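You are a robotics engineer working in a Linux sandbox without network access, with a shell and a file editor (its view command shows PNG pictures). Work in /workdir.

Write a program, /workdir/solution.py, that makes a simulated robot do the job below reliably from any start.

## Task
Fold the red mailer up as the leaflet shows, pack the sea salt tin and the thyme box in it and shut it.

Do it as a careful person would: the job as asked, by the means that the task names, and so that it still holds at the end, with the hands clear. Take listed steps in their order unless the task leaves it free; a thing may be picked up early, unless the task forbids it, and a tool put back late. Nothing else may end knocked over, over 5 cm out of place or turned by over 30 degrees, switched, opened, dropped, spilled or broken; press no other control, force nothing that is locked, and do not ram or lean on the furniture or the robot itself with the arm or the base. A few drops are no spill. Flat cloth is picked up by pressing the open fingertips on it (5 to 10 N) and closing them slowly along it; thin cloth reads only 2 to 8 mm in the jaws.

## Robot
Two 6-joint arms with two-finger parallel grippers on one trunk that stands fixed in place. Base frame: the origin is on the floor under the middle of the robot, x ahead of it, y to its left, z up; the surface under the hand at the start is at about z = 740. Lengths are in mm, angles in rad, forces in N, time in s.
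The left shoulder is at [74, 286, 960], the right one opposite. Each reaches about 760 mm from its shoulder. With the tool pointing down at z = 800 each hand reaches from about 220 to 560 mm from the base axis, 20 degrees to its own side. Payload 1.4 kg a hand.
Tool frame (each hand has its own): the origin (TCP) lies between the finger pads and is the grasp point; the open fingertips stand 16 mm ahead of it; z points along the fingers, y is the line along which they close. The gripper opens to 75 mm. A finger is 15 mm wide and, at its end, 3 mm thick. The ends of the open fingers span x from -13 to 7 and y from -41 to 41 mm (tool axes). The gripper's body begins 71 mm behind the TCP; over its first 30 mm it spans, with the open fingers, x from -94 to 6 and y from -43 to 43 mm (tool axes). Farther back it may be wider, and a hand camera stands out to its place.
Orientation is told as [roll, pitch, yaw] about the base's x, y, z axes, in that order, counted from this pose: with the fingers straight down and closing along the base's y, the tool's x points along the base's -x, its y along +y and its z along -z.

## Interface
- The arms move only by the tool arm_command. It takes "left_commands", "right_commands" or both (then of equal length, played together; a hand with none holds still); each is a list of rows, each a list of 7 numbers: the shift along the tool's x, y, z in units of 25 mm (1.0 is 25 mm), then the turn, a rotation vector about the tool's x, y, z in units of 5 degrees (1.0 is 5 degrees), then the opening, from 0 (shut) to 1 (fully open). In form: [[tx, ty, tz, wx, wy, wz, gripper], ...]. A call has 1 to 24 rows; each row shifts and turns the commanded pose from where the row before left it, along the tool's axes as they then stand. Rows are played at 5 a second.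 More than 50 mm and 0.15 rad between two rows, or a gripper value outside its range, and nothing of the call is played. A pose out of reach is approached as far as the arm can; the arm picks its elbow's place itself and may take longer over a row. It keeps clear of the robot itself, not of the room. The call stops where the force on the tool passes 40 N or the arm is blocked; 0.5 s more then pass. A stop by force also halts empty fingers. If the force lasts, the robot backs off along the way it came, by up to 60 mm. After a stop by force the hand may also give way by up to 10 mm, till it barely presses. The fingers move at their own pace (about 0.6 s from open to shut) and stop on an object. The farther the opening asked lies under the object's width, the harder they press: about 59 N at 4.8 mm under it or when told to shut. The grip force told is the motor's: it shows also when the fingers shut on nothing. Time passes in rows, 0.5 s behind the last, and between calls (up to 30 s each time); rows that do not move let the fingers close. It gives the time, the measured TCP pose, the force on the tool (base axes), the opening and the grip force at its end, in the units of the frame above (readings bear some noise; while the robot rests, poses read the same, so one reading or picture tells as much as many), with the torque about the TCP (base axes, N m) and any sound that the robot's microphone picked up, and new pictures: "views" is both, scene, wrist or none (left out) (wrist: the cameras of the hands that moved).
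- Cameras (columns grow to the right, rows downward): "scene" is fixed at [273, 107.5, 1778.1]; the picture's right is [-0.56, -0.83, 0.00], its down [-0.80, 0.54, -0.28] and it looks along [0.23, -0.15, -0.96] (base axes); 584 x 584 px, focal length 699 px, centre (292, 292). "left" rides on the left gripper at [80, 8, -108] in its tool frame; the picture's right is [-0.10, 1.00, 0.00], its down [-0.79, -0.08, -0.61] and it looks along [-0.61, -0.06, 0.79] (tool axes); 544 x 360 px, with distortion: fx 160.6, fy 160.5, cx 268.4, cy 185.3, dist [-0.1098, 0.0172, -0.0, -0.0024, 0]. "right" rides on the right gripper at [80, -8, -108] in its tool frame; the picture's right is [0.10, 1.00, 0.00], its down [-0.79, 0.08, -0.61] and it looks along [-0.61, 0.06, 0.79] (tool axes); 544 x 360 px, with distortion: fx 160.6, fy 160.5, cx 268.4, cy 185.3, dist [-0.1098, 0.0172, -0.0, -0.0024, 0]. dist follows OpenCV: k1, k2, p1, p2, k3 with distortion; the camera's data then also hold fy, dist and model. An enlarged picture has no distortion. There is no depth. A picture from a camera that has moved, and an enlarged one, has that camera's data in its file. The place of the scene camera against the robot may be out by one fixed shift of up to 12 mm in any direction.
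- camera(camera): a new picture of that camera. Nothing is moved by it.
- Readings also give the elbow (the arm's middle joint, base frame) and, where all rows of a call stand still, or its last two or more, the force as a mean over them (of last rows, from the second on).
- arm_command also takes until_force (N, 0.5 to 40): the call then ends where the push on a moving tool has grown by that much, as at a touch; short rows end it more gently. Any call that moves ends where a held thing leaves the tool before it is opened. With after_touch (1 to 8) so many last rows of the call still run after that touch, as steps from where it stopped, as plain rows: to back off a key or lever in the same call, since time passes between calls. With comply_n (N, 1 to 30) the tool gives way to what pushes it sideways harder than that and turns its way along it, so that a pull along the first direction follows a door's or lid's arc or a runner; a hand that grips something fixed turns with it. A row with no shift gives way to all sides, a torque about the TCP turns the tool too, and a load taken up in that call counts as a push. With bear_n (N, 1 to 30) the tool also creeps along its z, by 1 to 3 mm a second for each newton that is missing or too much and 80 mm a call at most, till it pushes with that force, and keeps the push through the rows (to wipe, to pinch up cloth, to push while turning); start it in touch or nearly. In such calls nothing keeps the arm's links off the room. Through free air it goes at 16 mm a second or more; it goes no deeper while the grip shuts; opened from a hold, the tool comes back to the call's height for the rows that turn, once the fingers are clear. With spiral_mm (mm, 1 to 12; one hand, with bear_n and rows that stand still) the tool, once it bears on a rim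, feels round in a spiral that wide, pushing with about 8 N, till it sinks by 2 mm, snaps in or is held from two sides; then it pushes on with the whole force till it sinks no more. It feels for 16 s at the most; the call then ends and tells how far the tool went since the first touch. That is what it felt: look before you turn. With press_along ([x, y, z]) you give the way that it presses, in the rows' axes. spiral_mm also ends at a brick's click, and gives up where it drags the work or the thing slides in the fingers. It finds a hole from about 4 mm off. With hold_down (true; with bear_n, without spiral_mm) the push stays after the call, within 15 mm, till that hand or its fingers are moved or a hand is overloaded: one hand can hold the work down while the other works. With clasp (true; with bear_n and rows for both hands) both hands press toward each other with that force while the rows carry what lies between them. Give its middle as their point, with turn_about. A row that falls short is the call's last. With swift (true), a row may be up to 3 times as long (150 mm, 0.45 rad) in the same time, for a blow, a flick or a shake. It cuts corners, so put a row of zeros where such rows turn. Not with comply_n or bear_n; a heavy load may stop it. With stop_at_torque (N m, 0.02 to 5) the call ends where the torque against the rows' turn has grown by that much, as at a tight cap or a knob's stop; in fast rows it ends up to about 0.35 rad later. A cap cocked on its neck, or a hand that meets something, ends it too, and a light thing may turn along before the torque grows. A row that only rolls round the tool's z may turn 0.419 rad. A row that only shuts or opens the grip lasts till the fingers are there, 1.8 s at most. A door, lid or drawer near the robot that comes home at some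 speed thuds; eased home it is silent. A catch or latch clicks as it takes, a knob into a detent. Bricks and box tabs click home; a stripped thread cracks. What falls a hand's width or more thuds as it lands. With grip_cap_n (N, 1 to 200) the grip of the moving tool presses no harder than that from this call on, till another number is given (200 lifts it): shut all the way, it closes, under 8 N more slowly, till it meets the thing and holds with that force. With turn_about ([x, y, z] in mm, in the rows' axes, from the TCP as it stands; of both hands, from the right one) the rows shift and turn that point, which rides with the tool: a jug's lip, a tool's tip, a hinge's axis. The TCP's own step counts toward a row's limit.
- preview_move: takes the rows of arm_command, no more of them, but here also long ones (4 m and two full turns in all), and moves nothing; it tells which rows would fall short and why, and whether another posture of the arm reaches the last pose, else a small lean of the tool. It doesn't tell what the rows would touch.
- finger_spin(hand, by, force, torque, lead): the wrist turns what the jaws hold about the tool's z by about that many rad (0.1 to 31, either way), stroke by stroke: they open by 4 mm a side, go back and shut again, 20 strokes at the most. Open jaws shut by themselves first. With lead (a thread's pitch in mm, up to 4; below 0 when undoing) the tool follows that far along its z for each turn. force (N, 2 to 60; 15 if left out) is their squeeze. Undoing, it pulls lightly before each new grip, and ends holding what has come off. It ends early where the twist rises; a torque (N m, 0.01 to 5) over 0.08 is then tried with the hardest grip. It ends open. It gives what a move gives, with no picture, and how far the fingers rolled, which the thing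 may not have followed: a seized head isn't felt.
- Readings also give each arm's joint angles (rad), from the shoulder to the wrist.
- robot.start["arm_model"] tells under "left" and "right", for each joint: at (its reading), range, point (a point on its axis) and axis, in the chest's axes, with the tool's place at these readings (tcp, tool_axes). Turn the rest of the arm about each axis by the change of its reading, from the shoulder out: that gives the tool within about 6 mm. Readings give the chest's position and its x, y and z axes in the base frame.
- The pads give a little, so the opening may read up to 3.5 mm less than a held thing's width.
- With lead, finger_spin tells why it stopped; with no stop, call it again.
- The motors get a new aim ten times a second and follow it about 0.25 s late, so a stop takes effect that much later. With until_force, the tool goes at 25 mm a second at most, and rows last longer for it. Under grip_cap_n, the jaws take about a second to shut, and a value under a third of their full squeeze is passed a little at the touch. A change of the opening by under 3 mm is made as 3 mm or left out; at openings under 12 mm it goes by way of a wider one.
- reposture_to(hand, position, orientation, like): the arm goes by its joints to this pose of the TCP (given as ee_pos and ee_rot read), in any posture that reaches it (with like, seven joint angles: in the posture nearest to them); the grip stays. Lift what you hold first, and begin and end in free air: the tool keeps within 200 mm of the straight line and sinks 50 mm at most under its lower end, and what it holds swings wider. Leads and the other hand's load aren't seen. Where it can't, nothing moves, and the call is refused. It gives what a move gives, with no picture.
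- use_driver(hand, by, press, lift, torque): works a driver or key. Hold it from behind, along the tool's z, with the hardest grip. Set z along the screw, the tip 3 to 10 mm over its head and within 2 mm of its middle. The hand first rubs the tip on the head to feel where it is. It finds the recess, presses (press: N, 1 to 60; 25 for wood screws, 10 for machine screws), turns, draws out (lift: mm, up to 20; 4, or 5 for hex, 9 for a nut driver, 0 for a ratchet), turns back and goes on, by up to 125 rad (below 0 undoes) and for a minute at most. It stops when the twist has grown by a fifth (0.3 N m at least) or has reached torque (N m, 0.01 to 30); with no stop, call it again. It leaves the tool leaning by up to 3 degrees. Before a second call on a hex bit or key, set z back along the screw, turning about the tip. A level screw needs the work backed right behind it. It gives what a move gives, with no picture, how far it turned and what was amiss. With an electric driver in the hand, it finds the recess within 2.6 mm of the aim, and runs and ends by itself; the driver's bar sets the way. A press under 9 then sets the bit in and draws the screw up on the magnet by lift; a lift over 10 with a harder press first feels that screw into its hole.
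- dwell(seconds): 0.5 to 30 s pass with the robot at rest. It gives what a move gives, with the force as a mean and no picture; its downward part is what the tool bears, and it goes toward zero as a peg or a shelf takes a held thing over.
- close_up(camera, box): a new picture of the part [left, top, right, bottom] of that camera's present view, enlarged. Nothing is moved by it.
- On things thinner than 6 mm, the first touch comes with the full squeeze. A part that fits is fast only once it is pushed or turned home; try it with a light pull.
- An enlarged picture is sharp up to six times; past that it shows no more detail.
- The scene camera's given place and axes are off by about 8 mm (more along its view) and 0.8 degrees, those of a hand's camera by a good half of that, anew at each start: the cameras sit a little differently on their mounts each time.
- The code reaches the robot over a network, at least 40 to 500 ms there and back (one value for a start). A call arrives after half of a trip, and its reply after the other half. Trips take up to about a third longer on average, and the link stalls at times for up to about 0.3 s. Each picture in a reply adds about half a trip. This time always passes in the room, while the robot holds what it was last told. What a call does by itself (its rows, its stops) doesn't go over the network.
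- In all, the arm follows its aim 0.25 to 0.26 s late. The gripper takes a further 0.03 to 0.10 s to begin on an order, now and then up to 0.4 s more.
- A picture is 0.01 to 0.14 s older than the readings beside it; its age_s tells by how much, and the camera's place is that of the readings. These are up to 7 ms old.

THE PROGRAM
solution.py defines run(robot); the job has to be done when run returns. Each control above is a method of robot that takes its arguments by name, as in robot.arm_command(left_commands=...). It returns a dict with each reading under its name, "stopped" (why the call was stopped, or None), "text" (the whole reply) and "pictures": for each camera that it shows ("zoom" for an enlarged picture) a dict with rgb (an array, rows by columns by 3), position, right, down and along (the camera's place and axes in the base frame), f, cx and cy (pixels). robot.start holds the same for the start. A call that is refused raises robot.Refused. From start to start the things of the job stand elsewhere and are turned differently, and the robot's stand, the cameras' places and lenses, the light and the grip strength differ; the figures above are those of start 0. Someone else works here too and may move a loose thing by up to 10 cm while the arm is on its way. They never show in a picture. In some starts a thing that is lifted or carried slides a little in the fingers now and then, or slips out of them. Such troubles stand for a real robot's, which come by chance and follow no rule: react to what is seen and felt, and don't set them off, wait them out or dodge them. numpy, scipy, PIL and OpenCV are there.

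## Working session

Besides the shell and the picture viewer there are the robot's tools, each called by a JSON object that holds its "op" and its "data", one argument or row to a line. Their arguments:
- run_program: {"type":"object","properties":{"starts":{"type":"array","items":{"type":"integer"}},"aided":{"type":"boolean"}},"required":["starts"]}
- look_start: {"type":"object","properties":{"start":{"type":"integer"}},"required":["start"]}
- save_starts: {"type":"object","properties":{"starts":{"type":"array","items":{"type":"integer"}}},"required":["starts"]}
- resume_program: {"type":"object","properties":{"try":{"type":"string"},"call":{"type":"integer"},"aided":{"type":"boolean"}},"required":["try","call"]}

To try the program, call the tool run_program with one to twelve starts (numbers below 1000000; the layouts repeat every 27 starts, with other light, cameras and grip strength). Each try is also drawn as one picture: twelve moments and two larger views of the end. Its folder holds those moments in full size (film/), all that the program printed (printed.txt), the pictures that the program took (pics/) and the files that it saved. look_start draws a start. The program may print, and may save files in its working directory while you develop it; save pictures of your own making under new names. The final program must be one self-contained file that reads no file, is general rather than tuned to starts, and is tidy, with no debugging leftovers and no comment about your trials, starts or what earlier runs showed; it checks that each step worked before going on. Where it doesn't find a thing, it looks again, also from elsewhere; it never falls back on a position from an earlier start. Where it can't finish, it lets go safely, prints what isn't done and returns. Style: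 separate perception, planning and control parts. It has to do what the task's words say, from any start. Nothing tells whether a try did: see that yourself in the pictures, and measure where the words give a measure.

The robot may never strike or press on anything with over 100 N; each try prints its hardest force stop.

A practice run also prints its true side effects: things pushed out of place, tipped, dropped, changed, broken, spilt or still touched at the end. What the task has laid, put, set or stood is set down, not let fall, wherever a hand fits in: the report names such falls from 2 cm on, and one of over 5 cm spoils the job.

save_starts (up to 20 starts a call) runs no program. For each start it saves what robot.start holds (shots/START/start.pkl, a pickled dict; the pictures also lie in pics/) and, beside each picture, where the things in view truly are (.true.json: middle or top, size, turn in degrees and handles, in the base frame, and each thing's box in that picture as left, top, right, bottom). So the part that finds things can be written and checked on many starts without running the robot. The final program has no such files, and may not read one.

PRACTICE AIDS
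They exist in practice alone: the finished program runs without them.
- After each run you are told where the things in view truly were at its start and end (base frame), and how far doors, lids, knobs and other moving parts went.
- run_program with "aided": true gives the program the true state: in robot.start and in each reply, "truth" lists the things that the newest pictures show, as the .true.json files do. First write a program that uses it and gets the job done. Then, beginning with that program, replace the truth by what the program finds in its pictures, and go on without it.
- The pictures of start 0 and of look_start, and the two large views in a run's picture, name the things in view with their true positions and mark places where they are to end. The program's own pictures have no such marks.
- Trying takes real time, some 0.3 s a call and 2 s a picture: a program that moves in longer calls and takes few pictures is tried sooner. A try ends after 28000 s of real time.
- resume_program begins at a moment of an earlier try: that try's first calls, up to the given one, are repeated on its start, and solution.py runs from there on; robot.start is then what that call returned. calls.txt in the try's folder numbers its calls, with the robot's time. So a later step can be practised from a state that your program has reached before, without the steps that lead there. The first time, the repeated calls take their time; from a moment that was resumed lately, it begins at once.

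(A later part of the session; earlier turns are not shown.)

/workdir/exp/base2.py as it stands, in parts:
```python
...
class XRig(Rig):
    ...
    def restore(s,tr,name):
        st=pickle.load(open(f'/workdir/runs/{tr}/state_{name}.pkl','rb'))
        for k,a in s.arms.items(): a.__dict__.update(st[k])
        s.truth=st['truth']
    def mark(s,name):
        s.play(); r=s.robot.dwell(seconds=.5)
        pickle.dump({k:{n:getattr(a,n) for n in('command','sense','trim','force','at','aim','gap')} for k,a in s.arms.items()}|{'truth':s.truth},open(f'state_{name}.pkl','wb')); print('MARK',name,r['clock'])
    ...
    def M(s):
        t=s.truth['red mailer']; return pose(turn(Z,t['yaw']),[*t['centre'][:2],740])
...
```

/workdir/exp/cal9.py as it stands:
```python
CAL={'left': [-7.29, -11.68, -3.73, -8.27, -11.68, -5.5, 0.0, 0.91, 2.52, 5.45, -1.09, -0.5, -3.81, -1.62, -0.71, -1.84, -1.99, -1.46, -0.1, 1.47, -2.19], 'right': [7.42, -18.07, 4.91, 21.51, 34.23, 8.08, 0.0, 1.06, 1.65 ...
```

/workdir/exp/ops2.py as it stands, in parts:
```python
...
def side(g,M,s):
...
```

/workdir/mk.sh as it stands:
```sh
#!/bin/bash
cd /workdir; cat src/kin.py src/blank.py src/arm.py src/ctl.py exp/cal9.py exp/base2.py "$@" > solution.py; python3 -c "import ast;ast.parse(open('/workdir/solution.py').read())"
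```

{"op": "resume_program", "data": {
  "try": "032_start9",
  "call": 106,
  "aided": true
}}

```text
start 9: the program ran to its end; ended at 244 s after 60 calls; force stops 0; side effects: kit box is still touched; picture: runs/034_start9/film.png
truly, at the start (base frame, mm): red mailer middle [419.0, -27.0, 741.0], turned -90.0 degrees; sea salt tin middle [388.0, 271.0, 749.0], turned 149.0 degrees; red mailer inside top [423.0, -27.0, 743.0], turned -90.0 degrees; thyme box middle [570.0, -241.0, 749.0], turned -82.0 degrees; grooved side middle [339.0, -555.0, 764.0], turned 90.0 degrees; red mailer left front ear middle [337.0, 81.0, 741.0], turned to -0.0 degrees (shut 90.0, open 0.0); grooved side middle [410.0, -555.0, 764.0], turned -90.0 degrees; red mailer left inner wall middle [419.0, 159.0, 741.0], turned to 0.0 degrees (shut 90.0, open 0.0); red mailer left wall top middle [419.0, 126.0, 741.0], turned to 0.0 degrees (shut 90.0, open 0.0); red mailer left outer wall middle [419.0, 92.0, 741.0], turned to -0.0 degrees (shut 90.0, open 0.0); red mailer front wall middle [336.0, -27.0, 741.0], turned to 0.0 degrees (shut 90.0, open 0.0); red mailer left back ear middle [501.0, 81.0, 741.0], turned to 0.0 degrees (shut 90.0, open 0.0); carved tile middle [499.0, -540.0, 748.0], turned -96.0 degrees; carved tile middle [499.0, -620.0, 748.0], turned -86.0 degrees; red mailer back wall middle [502.0, -27.0, 741.0], turned to -0.0 degrees (shut 90.0, open 0.0); red mailer right inner wall middle [419.0, -213.0, 741.0], turned to 0.0 degrees (shut 90.0, open 0.0)
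truly, at the end (base frame, mm): red mailer middle [398.0, 2.0, 742.0], turned -90.0 degrees; sea salt tin middle [388.0, 271.0, 749.0], turned 149.0 degrees; red mailer inside top [402.0, 2.0, 743.0], turned -90.0 degrees; thyme box middle [570.0, -241.0, 749.0], turned -82.0 degrees; red mailer left outer wall middle [398.0, 121.0, 742.0], turned to 0.8 degrees (shut 90.0, open 0.0); red mailer right inner wall middle [398.0, -107.0, 817.0], turned to 70.2 degrees (shut 90.0, open 0.0); red mailer left front ear middle [334.0, 109.0, 768.0], turned to -8.8 degrees (shut 90.0, open 0.0); red mailer left wall top middle [399.0, 154.0, 742.0], turned to -0.7 degrees (shut 90.0, open 0.0); red mailer right wall top middle [398.0, -127.0, 792.0], turned to 12.2 degrees (shut 90.0, open 0.0); red mailer right front ear middle [359.0, -86.0, 776.0], turned to 82.5 degrees (shut 90.0, open 0.0); red mailer right back ear middle [438.0, -87.0, 776.0], turned to 81.3 degrees (shut 90.0, open 0.0); red mailer right outer wall middle [398.0, -106.0, 765.0], turned to 51.2 degrees (shut 90.0, open 0.0); red mailer left back ear middle [464.0, 109.0, 768.0], turned to -10.4 degrees (shut 90.0, open 0.0); red mailer right lid wing middle [485.0, -98.0, 848.0], turned to 1.3 degrees (shut 90.0, open 0.0); red mailer left inner wall middle [399.0, 186.0, 753.0], turned to 19.8 degrees (shut 90.0, open 0.0); red mailer front wall middle [337.0, 2.0, 770.0], turned to 73.1 degrees (shut 90.0, open 0.0)
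truly, parts that move: red mailer left front ear turns from 90 (shut) to 0 (open) degrees: -0 at the start, -8.9 to -0 on the way, -8.8 at the end; red mailer left inner wall turns from 90 (shut) to 0 (open) degrees: 0 at the start, 0 to 19.8 on the way, 19.8 at the end; red mailer left wall top turns from 90 (shut) to 0 (open) degrees: 0 at the start, -0.7 to 0 on the way, -0.7 at the end; red mailer left outer wall turns from 90 (shut) to 0 (open) degrees: -0 at the start, -0 to 0.8 on the way, 0.8 at the end; red mailer front wall turns from 90 (shut) to 0 (open) degrees: 0 at the start, 0 to 91.7 on the way, 73.1 at the end; red mailer left back ear turns from 90 (shut) to 0 (open) degrees: 0 at the start, -10.5 to 0 on the way, -10.4 at the end; red mailer back wall turns from 90 (shut) to 0 (open) degrees: -0 at the start, -0 to 78.9 on the way, 71.7 at the end; red mailer right inner wall turns from 90 (shut) to 0 (open) degrees: 0 at the start, 0 to 127 on the way, 70.2 at the end
back_ear m-1,-2,1 g21 F1,-1,3 lfe=-9 liw=20 fw=83 lbe=-10 bw=79 riw=21 rbe=-10 rfe=-9 llw=-4 @399,1,742,-90,t0
40 m0,2,1 g0 F4,3,4 rbe=37
85 m-1,-5,-3 g0 F0,-3,-4 rbe=85
115 m-1,2,2 g0 F-1,5,-5 bw=71 rbe=116
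145 m-1,4,4 g0 F0,0,3 rbe=148
rel m1,-2,2 g0 F-2,-1,-6 rbe=81
front_ear m0,2,0 g0 F5,-3,3 bw=69
40 m1,-1,1 g0 F0,-8,3 fw=92 rfe=33
85 m-1,-1,0 g0 F0,1,3 fw=83 rfe=85
115 m-1,-4,0 g0 F2,-6,3 fw=78 rfe=120
145 m1,-9,-1 g0 F2,-7,4 fw=71 rfe=151
rel m1,2,0 g0 F-2,-2,-5 rfe=82
MARK ears 216.9
under m0,1,4 g0 F5,6,-5 
85,85 m-3,-1,3 g55 F5,-7,2 riw=63 row=90 rwt=14 rbe=89 rfe=89
86,110 m1,-1,0 g66 F5,-6,2 riw=101 row=85
87,135 m-5,1,8 g60 F-1,-1,12 fw=73 bw=72 riw=111 row=94 rwt=8 rbe=100 rfe=109
near m-5,1,-1 g42 F4,-6,5 riw=127 row=90 rwt=14 rbe=90 rfe=90
shut m-11,0,1 g30 F-8,5,-1 riw=124 rwt=26
rel m-3,3,1 g40 F0,0,-4 riw=70 row=51 rwt=12 rbe=81 rfe=82
MARK side 244.0
```

```bash
cd /workdir
grep dwell runs/034_start9/calls.txt | tail -2;  tail -12 runs/034_start9/calls.txt | tr '\n' ';'
sed -i 's/def moment(L,th): return .*/def moment(L,th): return .9*L*min(1,th\/40)/' exp/ops1.py
sed -i 's/g.play(grip_cap_n=30); g.rep(.shut.,A)/g.play(grip_cap_n=200); g.rep("shut",A)/' exp/ops2.py
cat > exp/e13.py <<'E'
def run(robot):
    g=XRig(robot); L,R=g.L,g.R; g.restore('034_start9','ears')
    side(g,g.M(),1); g.mark('side')
E
./mk.sh exp/ops1.py exp/ops2.py exp/e13.py
```

```text
143 216.9 s dwell
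166 244.0 s dwell
155 235.7 s arm_command;156 235.9 s close_up;157 236.2 s camera;158 237.8 s arm_command;159 238.0 s close_up;160 239.5 s arm_command;161 239.7 s close_up;162 240.0 s camera;163 242.3 s arm_command;164 242.5 s close_up;165 242.8 s camera;166 244.0 s dwell;
```

{"op": "resume_program", "data": {
  "try": "034_start9",
  "call": 143,
  "aided": true
}}

```text
start 9: the program ran to its end; ended at 246 s after 25 calls; force stops 0; side effects: kit box is still touched; picture: runs/035_start9/film.png
truly, at the start (base frame, mm): red mailer middle [419.0, -27.0, 741.0], turned -90.0 degrees; sea salt tin middle [388.0, 271.0, 749.0], turned 149.0 degrees; red mailer inside top [423.0, -27.0, 743.0], turned -90.0 degrees; thyme box middle [570.0, -241.0, 749.0], turned -82.0 degrees; grooved side middle [339.0, -555.0, 764.0], turned 90.0 degrees; red mailer left front ear middle [337.0, 81.0, 741.0], turned to -0.0 degrees (shut 90.0, open 0.0); grooved side middle [410.0, -555.0, 764.0], turned -90.0 degrees; red mailer left inner wall middle [419.0, 159.0, 741.0], turned to 0.0 degrees (shut 90.0, open 0.0); red mailer left wall top middle [419.0, 126.0, 741.0], turned to 0.0 degrees (shut 90.0, open 0.0); red mailer left outer wall middle [419.0, 92.0, 741.0], turned to -0.0 degrees (shut 90.0, open 0.0); red mailer front wall middle [336.0, -27.0, 741.0], turned to 0.0 degrees (shut 90.0, open 0.0); red mailer left back ear middle [501.0, 81.0, 741.0], turned to 0.0 degrees (shut 90.0, open 0.0); carved tile middle [499.0, -540.0, 748.0], turned -96.0 degrees; carved tile middle [499.0, -620.0, 748.0], turned -86.0 degrees; red mailer back wall middle [502.0, -27.0, 741.0], turned to -0.0 degrees (shut 90.0, open 0.0); red mailer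 right inner wall middle [419.0, -213.0, 741.0], turned to 0.0 degrees (shut 90.0, open 0.0)
truly, at the end (base frame, mm): red mailer middle [397.0, 1.0, 742.0], turned -90.0 degrees; sea salt tin middle [388.0, 271.0, 749.0], turned 149.0 degrees; red mailer inside top [401.0, 1.0, 743.0], turned -90.0 degrees; thyme box middle [570.0, -241.0, 749.0], turned -82.0 degrees; red mailer left outer wall middle [398.0, 120.0, 742.0], turned to 0.8 degrees (shut 90.0, open 0.0); red mailer left front ear middle [338.0, 109.0, 770.0], turned to -9.0 degrees (shut 90.0, open 0.0); red mailer right inner wall middle [397.0, -106.0, 817.0], turned to 70.3 degrees (shut 90.0, open 0.0); red mailer left wall top middle [399.0, 154.0, 742.0], turned to -0.7 degrees (shut 90.0, open 0.0); red mailer right wall top middle [396.0, -126.0, 793.0], turned to 12.6 degrees (shut 90.0, open 0.0); red mailer right front ear middle [363.0, -86.0, 773.0], turned to 82.5 degrees (shut 90.0, open 0.0); red mailer right back ear middle [437.0, -87.0, 776.0], turned to 81.3 degrees (shut 90.0, open 0.0); red mailer left back ear middle [463.0, 109.0, 768.0], turned to -7.2 degrees (shut 90.0, open 0.0); red mailer right lid wing middle [485.0, -99.0, 848.0], turned to 1.3 degrees (shut 90.0, open 0.0); red mailer right outer wall middle [397.0, -106.0, 766.0], turned to 52.0 degrees (shut 90.0, open 0.0); red mailer left inner wall middle [399.0, 186.0, 753.0], turned to 19.8 degrees (shut 90.0, open 0.0); red mailer front wall middle [341.0, 2.0, 771.0], turned to 82.4 degrees (shut 90.0, open 0.0)
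truly, parts that move: red mailer left front ear turns from 90 (shut) to 0 (open) degrees: -0 at the start, -9 to -0 on the way, -9 at the end; red mailer left inner wall turns from 90 (shut) to 0 (open) degrees: 0 at the start, 0 to 19.8 on the way, 19.8 at the end; red mailer left wall top turns from 90 (shut) to 0 (open) degrees: 0 at the start, -0.7 to 0 on the way, -0.7 at the end; red mailer left outer wall turns from 90 (shut) to 0 (open) degrees: -0 at the start, -0 to 0.8 on the way, 0.8 at the end; red mailer front wall turns from 90 (shut) to 0 (open) degrees: 0 at the start, 0 to 91.7 on the way, 82.4 at the end; red mailer left back ear turns from 90 (shut) to 0 (open) degrees: 0 at the start, -10.5 to 0 on the way, -7.2 at the end; red mailer back wall turns from 90 (shut) to 0 (open) degrees: -0 at the start, -0 to 78.9 on the way, 71.1 at the end; red mailer right inner wall turns from 90 (shut) to 0 (open) degrees: 0 at the start, 0 to 125.9 on the way, 70.3 at the end
under m0,1,4 g0 F4,6,-6 lfe=-9 liw=20 fw=71 lbe=-10 bw=69 riw=22 rbe=81 rfe=82 llw=-4 @398,1,742,-90,t0
85,85 m0,-1,-1 g55 F4,-7,2 riw=72 row=85 rwt=14 rbe=88 rfe=88
86,110 m1,-1,-1 g66 F5,-6,2 riw=103 rwt=12
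87,135 m-6,0,8 g60 F1,-2,12 fw=74 bw=72 riw=110 row=95 rwt=8 rbe=104 rfe=113
near m-11,2,12 g45 F6,-8,12 riw=118 rwt=5 rfe=109
shut m-13,1,-7 g34 F-12,5,-7 riw=126 row=90 rwt=25 rbe=90 rfe=90
rel m-5,5,4 g40 F1,-1,-4 fw=82 lbe=-7 riw=70 row=52 rwt=13 rbe=81 rfe=83
MARK side 246.0
```

```bash
cd /workdir; ls
```

```text
dry.sh
exp
mk.sh
mont.py
off
pics
runs
shots
solution.py
src
start0
```

```bash
cd /workdir; cat mk.sh; cat src/kin.py src/blank.py src/arm.py
```

```text
#!/bin/bash
cd /workdir; cat src/kin.py src/blank.py src/arm.py src/ctl.py exp/cal9.py exp/base2.py "$@" > solution.py; python3 -c "import ast;ast.parse(open('/workdir/solution.py').read())"
import cv2
import numpy as np
from scipy.spatial.transform import Rotation

# ---------------------------------------------------------------- geometry

X, Y, Z = np.eye(3)


def unit(v):
    v = np.asarray(v, float)
    return v / np.linalg.norm(v)


def rotvec(v):
    """Rotation matrix of a rotation vector."""
    x, y, z = v
    angle = np.sqrt(x * x + y * y + z * z)
    if angle < 1e-12:
        return np.eye(3)
    k = np.array([[0, -z, y], [z, 0, -x], [-y, x, 0]]) / angle
    return np.eye(3) + np.sin(angle) * k + (1 - np.cos(angle)) * k @ k


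def rotlog(rot):
    return Rotation.from_matrix(rot).as_rotvec()


def turn(axis, degrees):
    return rotvec(unit(axis) * np.radians(degrees))


def pose(rot=None, pos=(0, 0, 0)):
    out = np.eye(4)
    if rot is not None:
        out[:3, :3] = rot
    out[:3, 3] = pos
    return out


def inverse(p):
    return pose(p[:3, :3].T, -p[:3, :3].T @ p[:3, 3])


def apply(p, points):
    return np.asarray(points, float) @ p[:3, :3].T + p[:3, 3]


def about(point, rot):
    """The pose that turns space by rot about a point."""
    point = np.asarray(point, float)
    return pose(rot, point - rot @ point)


TOOL_DOWN = np.diag([-1.0, 1.0, -1.0])


def read_pose(reply, side):
    rot = Rotation.from_euler('xyz', reply[side + '_ee_rot']).as_matrix() @ TOOL_DOWN
    return pose(rot, reply[side + '_ee_pos'])


class Kinematics:
    """Forward and closed-form inverse kinematics of one arm."""

    USED = [0, 1, 3, 4, 5, 6]

    def __init__(self, model, chest):
        self.at = np.array(model['at'])[self.USED]
        self.range = np.array(model['range'])[self.USED]
        self.points = np.array(model['point'])[self.USED] + chest
        self.axes = np.array(model['axis'])[self.USED]
        self.tool = pose(Rotation.from_matrix(np.array(model['tool_axes']).T).as_matrix(),
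                         np.array(model['tcp']) + chest)
        upright = np.array([0, 0, 0, 0, np.pi / 2, 0])
        self.tool, self.points, self.axes = self.chain(upright)
        self.at = upright
        base, shoulder, elbow, pitch, yaw, roll = self.points
        self.base = np.array([base[0], base[1], shoulder[2]])
        self.offset = shoulder[0] - base[0]
        self.upper = np.linalg.norm(elbow - shoulder)
        self.fore = np.linalg.norm(pitch - elbow)
        self.crook = np.arctan2(pitch[0] - elbow[0], pitch[2] - elbow[2])
        self.link = yaw[2] - pitch[2]
        self.wrist = apply(inverse(self.tool), [roll[0], roll[1], yaw[2]])

    def chain(self, q):
        """Tool pose, and each joint's point and axis, at joint angles q."""
        total, points, axes = np.eye(4), [], []
        for point, axis, change in zip(self.points, self.axes, q - self.at):
            points.append(apply(total, point))
            axes.append(total[:3, :3] @ axis)
            total = total @ about(point, rotvec(unit(axis) * change))
        return total @ self.tool, np.array(points), np.array(axes)

    def forward(self, q):
        return self.chain(q)[0]

    def solve(self, tool):
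        """Joint angles for a tool pose, and the least room (rad) left to any limit."""
        wrist = apply(tool, self.wrist) - self.base
        heading = np.arctan2(wrist[1], wrist[0])
        radial = np.array([np.cos(heading), np.sin(heading), 0])
        across = np.array([-radial[1], radial[0], 0])
        along = tool[:3, 2]
        pitch = np.arctan2(along @ radial, along[2]) % (2 * np.pi)
        out = np.hypot(wrist[0], wrist[1]) - self.offset - self.link * np.sin(pitch)
        up = wrist[2] - self.link * np.cos(pitch)
        cosine = (out ** 2 + up ** 2 - self.upper ** 2 - self.fore ** 2) / (2 * self.upper * self.fore)
        bend = np.arccos(np.clip(cosine, -1, 1))
        q = np.zeros(6)
        q[0] = heading * np.sign(self.axes[0][2])
        q[1] = np.arctan2(out, up) - np.arctan2(self.fore * np.sin(bend), self.upper + self.fore * np.cos(bend))
        q[2] = bend - self.crook
        q[3] = pitch - q[1] - q[2]
        q[4] = np.pi / 2 - np.arcsin(np.clip(along @ across, -1, 1)) * np.sign(self.axes[4][0])
        rest = self.forward(q)[:3, :3].T @ tool[:3, :3]
        q[5] = np.arctan2(rest[1, 0], rest[0, 0]) * np.sign(self.axes[5][2])
        room = min((q - self.range[:, 0]).min(), (self.range[:, 1] - q).min(), bend if cosine < 1 else 1 - cosine)
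        return q, room


# ---------------------------------------------------------------- the mailer
# Mailer frame: origin under the middle of its floor, u to the right, v toward the lid, w up.

BOARD = 3.0

# name: (parent, point on the crease, direction of the crease, outline), all in the flat blank.
CENTRAL = {
    'floor': (None, None, None, [(88.2, -52.5), (88.2, 52.5)]),
    'front': ('floor', (0, -52.5), (-1, 0), [(0, -101.6), (6, -103.4), (9.7, -107.3), (11, -112.5),
                                            (85, -112.5), (85, -52.5)]),
    'back': ('floor', (0, 52.5), (1, 0), [(85, 52.5), (85, 113.6)]),
    'lid': ('back', (0, 113.6), (1, 0), [(77, 113.6), (77, 215.2)]),
    'tuck': ('lid', (0, 215.2), (1, 0), [(72.1, 215.2), (72.1, 247.6), (70.5, 255.5), (66.3, 262.2),
                                        (58.4, 267.6), (50.2, 269.2)]),
}
LATERAL = {
    'outer': ('floor', (88.2, 0), (0, -1), [(88.2, -52.3), (93.3, -53.7), (149.3, -53.7), (149.3, 53.7),
                                           (93.3, 53.7), (88.2, 52.3)]),
    'top': ('outer', (149.3, 0), (0, -1), [(149.3, -49.4), (156, -49.1), (156, 49.1), (149.3, 49.4)]),
    'inner': ('top', (156, 0), (0, -1), [(156, -49.1), (214, -46.4), (214, 46.4), (156, 49.1)]),
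    'front_ear': ('front', (85, 0), (0, -1), [(85, -110.6), (107.3, -109.3), (132.6, -94.9), (132.6, -59.6),
                                             (128.8, -55.8), (85, -55.8)]),
    'back_ear': ('back', (85, 0), (0, -1), [(85, 55.8), (128.8, 55.8), (132.6, 59.6), (132.6, 94.9),
                                           (107.3, 109.3), (85, 110.6)]),
    'wing': ('lid', (77, 0), (0, -1), [(77, 116.3), (85.5, 117.4), (94.3, 121), (103.3, 127.4), (110.8, 134.6),
                                      (120, 146), (128.1, 158.4), (128.1, 189.5), (77, 208)]),
}


def all_panels():
    """Both halves of the blank; the panels of the sides are named (name, -1) and (name, 1)."""
    panels = {}
    for name, (parent, point, axis, half) in CENTRAL.items():
        outline = half + [(-u, v) for u, v in half[::-1] if u]
        panels[name] = (parent, point, axis, np.array(outline, float))
    for name, (parent, point, axis, outline) in LATERAL.items():
        for s in (-1, 1):
            panels[name, s] = (parent if parent in CENTRAL else (parent, s), (s * point[0], 0), (0, s * axis[1]),
                               np.array([(s * u, v) for u, v in outline[::s]], float))
    return panels


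PANELS = all_panels()


def panel_poses(angles):
    """For each panel the pose that takes it from the flat blank to its folded place (angles in degrees)."""
    poses = {'floor': np.eye(4)}
    for name, (parent, point, axis, _) in PANELS.items():
        if parent:
            poses[name] = poses[parent] @ about((*point, BOARD / 2), turn((*axis, 0), angles.get(name, 0)))
    return poses


def cut_edges(spacing):
    """Points on the cut edges of the flat blank: their panels, places and outward normals."""
    names, points, normals = [], [], []
    outlines = [panel[3].astype(np.float32) for panel in PANELS.values()]
    for name, panel in PANELS.items():
        for a, b in zip(panel[3], np.roll(panel[3], -1, 0)):
            count = int(np.linalg.norm(b - a) / spacing)
            normal = unit([b[1] - a[1], a[0] - b[0]])
            for k in range(count):
                point = a + (b - a) * (k + 0.5) / count
                beside = [tuple(point + normal * reach) for reach in (1, 5)]
                on_tab = abs(point[0]) > 213 and 14 < abs(point[1]) < 40
                if not on_tab and all(cv2.pointPolygonTest(o, p, False) < 0 for o in outlines for p in beside):
                    names.append(name)
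                    points.append((*point, BOARD))
                    normals.append((*normal, 0))
    return names, np.array(points), np.array(normals)


# ---------------------------------------------------------------- model of an arm

TIP = np.array([0, 0, 16.0])
STROKE = 75.0
STIFFNESS = np.array([80, 80, 80, 10, 10, 10.0])            # N m per rad
FRICTION = np.array([0.6, 0.4, 0.48, 0.16, 0.16, 0.145])    # N m
FRICTION_SHARE = np.array([0.15, 0.176, 0.176, 0.06, 0.1, 0.1])
DROOP = np.array([0, 0.67, 0.2, 0, 0, 0])                   # mrad per N m of the arm's weight
STAND_EDGE, STAND_LEVEL, STAND_HALF = 159.0, 832.0, 38.0    # the beam that the arms stand on, with a margin


class ArmModel:
    """Where hand and camera truly are, given the motors' angles: a Gaussian belief over the arm's errors."""

    OFFSET, SAG, PLAY, BASE, MOUNT = slice(0, 6), slice(6, 12), slice(12, 18), slice(18, 21), slice(21, 27)
    MEAN = [0] * 6 + [0, 1, 2, 5, 3, 0] + [-3.8, -2, -1, -1, -1.5, -1.3] + [0] * 9
    SPREAD = [25] * 6 + [0.01, 1, 1.5, 4, 4, 1] + [1] * 6 + [5] * 3 + [6] * 3 + [7] * 3

    def __init__(self, side, start):
        self.kin = Kinematics(start['arm_model'][side], np.array([0, 0, round(start['chest position'][2])]))
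        self.errors = np.array(self.MEAN, float)
        self.covariance = np.diag(np.square(self.SPREAD))

    def torques(self, q, force=(0, 0, 0), at=TIP):
        """Joint torques from the arm's weight, and those that make the tool's point push with a force."""
        tool, points, axes = self.kin.chain(q)
        masses = np.array([0, 1.4, 1.0, 0.45, 0.4, 0.7])
        centres = np.vstack([(points[:4] + points[1:5]) / 2, points[5], apply(tool, [-40, 0, -90])])
        beyond = np.triu(np.tile(masses, (6, 1)))
        moments = (beyond @ centres - beyond.sum(1)[:, None] * points) / 1000
        weight = -9.81 * (moments[:, 1] * axes[:, 0] - moments[:, 0] * axes[:, 1])
        return weight, np.cross(axes, (apply(tool, at) - points) / 1000) @ np.asarray(force, float)

    def bend(self, load, sense, errors):
        return (errors[self.OFFSET] + errors[self.SAG] * load + errors[self.PLAY] * sense) / 1000

    def true_pose(self, motors, sense, force=(0, 0, 0), at=TIP):
        weight, push = self.torques(motors, force, at)
        q = motors + self.bend(weight - push, sense, self.errors)
        return pose(None, self.errors[self.BASE]) @ self.kin.forward(q)

    def joints(self, tool):
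        return self.kin.solve(pose(None, -self.errors[self.BASE]) @ tool)

    def order(self, q, sense, force, at):
        """The motor angles to ask for, so that the links come to rest at q and push with the force."""
        weight, push = self.torques(q, force, at)
        friction = FRICTION + FRICTION_SHARE * np.abs(weight - push)
        return (q - self.bend(weight - push, sense, self.errors) - DROOP * weight / 1000
                + (push + friction * sense) / STIFFNESS)

    def off_the_stand(self, q):
        """The tool pose at q, moved ahead as far as wrist, hand and camera need to clear the robot's stand."""
        tool, points, _ = self.kin.chain(q)
        centres = np.vstack([points[3:5], apply(tool, [(-44, 0, -85), (86, 0, -122)])])
        radii = np.array([54, 64, 74, 32.0])
        height = np.maximum(0, np.abs(centres[:, 2] - STAND_LEVEL) - STAND_HALF)
        reach = np.sqrt(np.maximum(0, radii ** 2 - height ** 2)) - 3 * np.maximum(0, height - radii)
        return pose(None, X * max(0, (STAND_EDGE + reach - centres[:, 0]).max())) @ tool
```

```bash
cd /workdir; cat src/ctl.py exp/base2.py
```

```text
# ---------------------------------------------------------------- control

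class Blocked(Exception):
    """A move was stopped or fell short."""


def blend(a, b, share, at=TIP):
    """A pose between two others; the tool's point goes straight."""
    rot = a[:3, :3] @ rotvec(rotlog(a[:3, :3].T @ b[:3, :3]) * share)
    return pose(rot, apply(a, at) * (1 - share) + apply(b, at) * share - rot @ at)


def steps_between(a, b, length, angle):
    return int(max(np.linalg.norm(a[:3, 3] - b[:3, 3]) / length,
                   np.linalg.norm(rotlog(a[:3, :3].T @ b[:3, :3])) / angle)) + 1


class Arm:
    """Turns true poses and forces of one hand into rows, making up for the joints' friction and softness."""

    def __init__(self, side, start):
        self.side = side
        self.model = ArmModel(side, start)
        self.rows = []
        self.sense = np.zeros(6)
        self.force, self.at = np.zeros(3), TIP
        self.gap = STROKE
        self.read(start)
        self.restart()

    def read(self, reply):
        self.reading = read_pose(reply, self.side)
        self.motors = self.model.kin.solve(self.reading)[0]
        self.width = reply[self.side + '_finger_gap']
        self.felt = np.array(reply[self.side + '_wrist_force'])

    def restart(self):
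        """Go on from the measured pose, as the robot does after a stop."""
        self.command = self.reading
        self.sense, self.trim, self.force = np.zeros(6), np.zeros(6), np.zeros(3)
        self.aim = self.pose

    @property
    def pose(self):
        return self.model.true_pose(self.motors, self.sense, self.force, self.at)

    def to(self, goal=None, gap=None, force=(0, 0, 0), at=TIP, step=30.0, rows=1):
        """Queue a straight move; gap and force change evenly along it."""
        goal = self.aim if goal is None else goal
        gap = self.gap if gap is None else gap
        force, at = np.asarray(force, float), np.asarray(at, float)
        count = max(rows, steps_between(self.aim, goal, step, 0.11))
        last = self.model.joints(self.aim)[0]
        for share in np.arange(1, count + 1) / count:
            q = self.model.joints(blend(self.aim, goal, share, at))[0]
            self.sense = np.clip(self.sense + (q - last) * 700, -1, 1)
            self.trim = self.trim * np.exp(-np.abs(q - last).max() / 0.3)
            last = q
            order = self.model.order(q, self.sense, self.force + (force - self.force) * share,
                                     self.at + (at - self.at) * share)
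            self.queue(self.model.off_the_stand(order + self.trim), self.gap + (gap - self.gap) * share)
        self.aim, self.gap, self.force, self.at = goal, gap, force, at
        return self

    def queue(self, command, gap):
        first = self.command
        count = steps_between(first, command, 47, 0.145)
        for k in range(1, count + 1):
            following = blend(first, command, k / count)
            change = inverse(self.command) @ following
            self.rows.append([*(change[:3, 3] / 25).tolist(), *(np.degrees(rotlog(change[:3, :3])) / 5).tolist(),
                              float(np.clip(gap / STROKE, 0, 1))])
            self.command = following

    def miss(self):
        """How far the tool's working point is from its aim."""
        return apply(self.pose, self.at) - apply(self.aim, self.at)

    def correct(self, gain=0.8):
        """Queue a row that takes up what the joints lack of the aim."""
        q = self.model.joints(self.aim)[0]
        lack = q - self.model.joints(self.pose)[0]
        turning = (lack * self.sense < 0.7 * np.abs(lack)) & (np.abs(lack) > 0.004)
        self.sense = np.where(turning, 0.85 * np.sign(lack), self.sense)
        self.trim = self.trim + lack * np.where(turning, 0.4 * gain, gain)
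        return self.to(force=self.force, at=self.at)


class Rig:
    """Both arms and the link to the robot."""

    def __init__(self, robot):
        self.robot = robot
        self.arms = {-1: Arm('left', robot.start), 1: Arm('right', robot.start)}
        self.heard = ''

    def play(self, **options):
        """Send the queued rows of both arms together."""
        busy = [arm for arm in self.arms.values() if arm.rows]
        count = max((len(arm.rows) for arm in busy), default=0)
        rows = {arm.side + '_commands': arm.rows + [[0.0] * 6 + arm.rows[-1][6:]] * (count - len(arm.rows))
                for arm in busy}
        for arm in busy:
            arm.rows = []
        for k in range(0, count, 24):
            reply = self.robot.arm_command(**{name: part[k:k + 24] for name, part in rows.items()}, **options)
            self.take(reply)
            if reply['stopped'] or 'out of reach' in reply['text']:
                for arm in busy:
                    arm.restart()
                raise Blocked(reply['stopped'] or 'a pose was out of reach')

    def take(self, reply):
        self.heard += reply['text']
        for arm in self.arms.values():
            arm.read(reply)

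    def settle(self, *arms, within=1.5, tries=4):
        """Play, then correct until the hands are at their aims."""
        self.play()
        for _ in range(tries):
            off = [arm.correct() for arm in arms if np.linalg.norm(arm.miss()) > within]
            if not off:
                break
            self.play()

import pickle
np.set_printoptions(precision=2,suppress=True,linewidth=200)
def tool(tip,z,x,at=(0,0,16)):
    z=unit(z); x=unit(np.array(x,float)-z*(z@np.array(x,float))); R=np.stack([x,np.cross(z,x),z],1)
    return pose(R,np.array(tip,float)-R@np.array(at,float))
class XRig(Rig):
    def __init__(s,robot):
        s0=pickle.load(open('/workdir/shots/9/start.pkl','rb'))
        robot.start.setdefault('arm_model',s0['arm_model']); s.scene=s0['pictures']['scene']
        resumed='left_ee_pos' not in robot.start or robot.start['clock']>0
        if resumed: robot.start.update(robot.dwell(seconds=.5))
        Rig.__init__(s,robot); s.truth={}; s.note(robot.start); s.n=0
        for a in s.arms.values(): a.model.errors[:21]=CAL[a.side]; a.restart()
        s.L,s.R=s.arms[-1],s.arms[1]; s.states={}
    def restore(s,tr,name):
        st=pickle.load(open(f'/workdir/runs/{tr}/state_{name}.pkl','rb'))
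        for k,a in s.arms.items(): a.__dict__.update(st[k])
        s.truth=st['truth']
    def mark(s,name):
        s.play(); r=s.robot.dwell(seconds=.5)
        pickle.dump({k:{n:getattr(a,n) for n in('command','sense','trim','force','at','aim','gap')} for k,a in s.arms.items()}|{'truth':s.truth},open(f'state_{name}.pkl','wb')); print('MARK',name,r['clock'])
    def take(s,r):
        Rig.take(s,r)
        ex=[l for l in r['text'].split('\n') if not l.startswith(('left_','right_','chest','clock','left joints','right joints','stops so'))]
        if ex: print('  >>',[e[:200] for e in ex])
        if r['stopped']:
            for a in s.arms.values():
                if a.side in r['stopped']: print('tip',apply(a.pose,TIP).round(),'cam',apply(a.pose,[104,0,-96]).round(),'F',a.felt,'M',r[a.side+'_moment'],'q',a.motors)
    def card(s,*a,**k): pass
    def note(s,r):
        s.fresh=set()
        for t in r.get('truth',[]): n=t['name'].replace('red mailer ',''); s.truth[n]=t; s.fresh.add(n)
    def look(s,cam='scene'):
        r=s.robot.camera(camera=cam); s.note(r); return r
    def zoom(s,c,half=200):
        p=s.scene; d=np.array(c)-p['position']; z=d@p['along']
        x=p['cx']+p['f']*(d@p['right'])/z; y=p['cy']+p['f']*(d@p['down'])/z; r=p['f']*half/z
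        r=s.robot.close_up(camera='scene',box=[int(x-r),int(y-r),int(x+r),int(y+r)]); s.note(r); return r
    def M(s):
        t=s.truth['red mailer']; return pose(turn(Z,t['yaw']),[*t['centre'][:2],740])
    def angles(s):
        t=s.truth['red mailer']; old=getattr(s,'said',{}); now={''.join(w[0] for w in k.split()):round(t['now']) for k,t in s.truth.items() if 'now' in t}
        out=' '.join('%s=%d'%(k,v) for k,v in now.items() if abs(v-old.get(k,0))>1); old.update({k:v for k,v in now.items() if abs(v-old.get(k,0))>1})
        p=[*t['centre'],t['yaw'],t['tilt']]
        if np.abs(np.subtract(p,old.get('p',0))).max()>1: out+=' @%d,%d,%d,%d,t%d'%tuple(p); old['p']=p
        s.said=old; return out
    def rep(s,t,arm=None,cam=None):
        s.play()
        if cam: s.look(cam)
        else: s.zoom(s.M()[:3,3]+40*Z,170)
        e=''
        if arm: M=s.M(); e='m%d,%d,%d g%.0f F%d,%d,%d'%(*(M[:3,:3].T@arm.miss()).round(),arm.width,*(M[:3,:3].T@arm.felt).round())
        print(t,e,s.angles())
def hzoom(g,arm,P,half=40):
    s=1 if arm.side=='left' else -1
    C=arm.pose@pose(np.array([[-s*.0975,.9952,0],[-.787,-s*.077,-.612],[-.609,-s*.060,.791]]).T,[80,8*s,-108])
    c=apply(inverse(C),P); x,y=c[:2]/c[2]; r=x*x+y*y; k=1-.1098*r+.0172*r*r; x=268.4+160.6*x*k; y=185.3+160.5*y*k; h=max(20,160*half/c[2])
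    r=g.robot.close_up(camera=arm.side,box=[int(max(0,x-1.5*h)),int(max(0,y-h)),int(min(544,x+1.5*h)),int(min(360,y+h))]); g.note(r); return r
```

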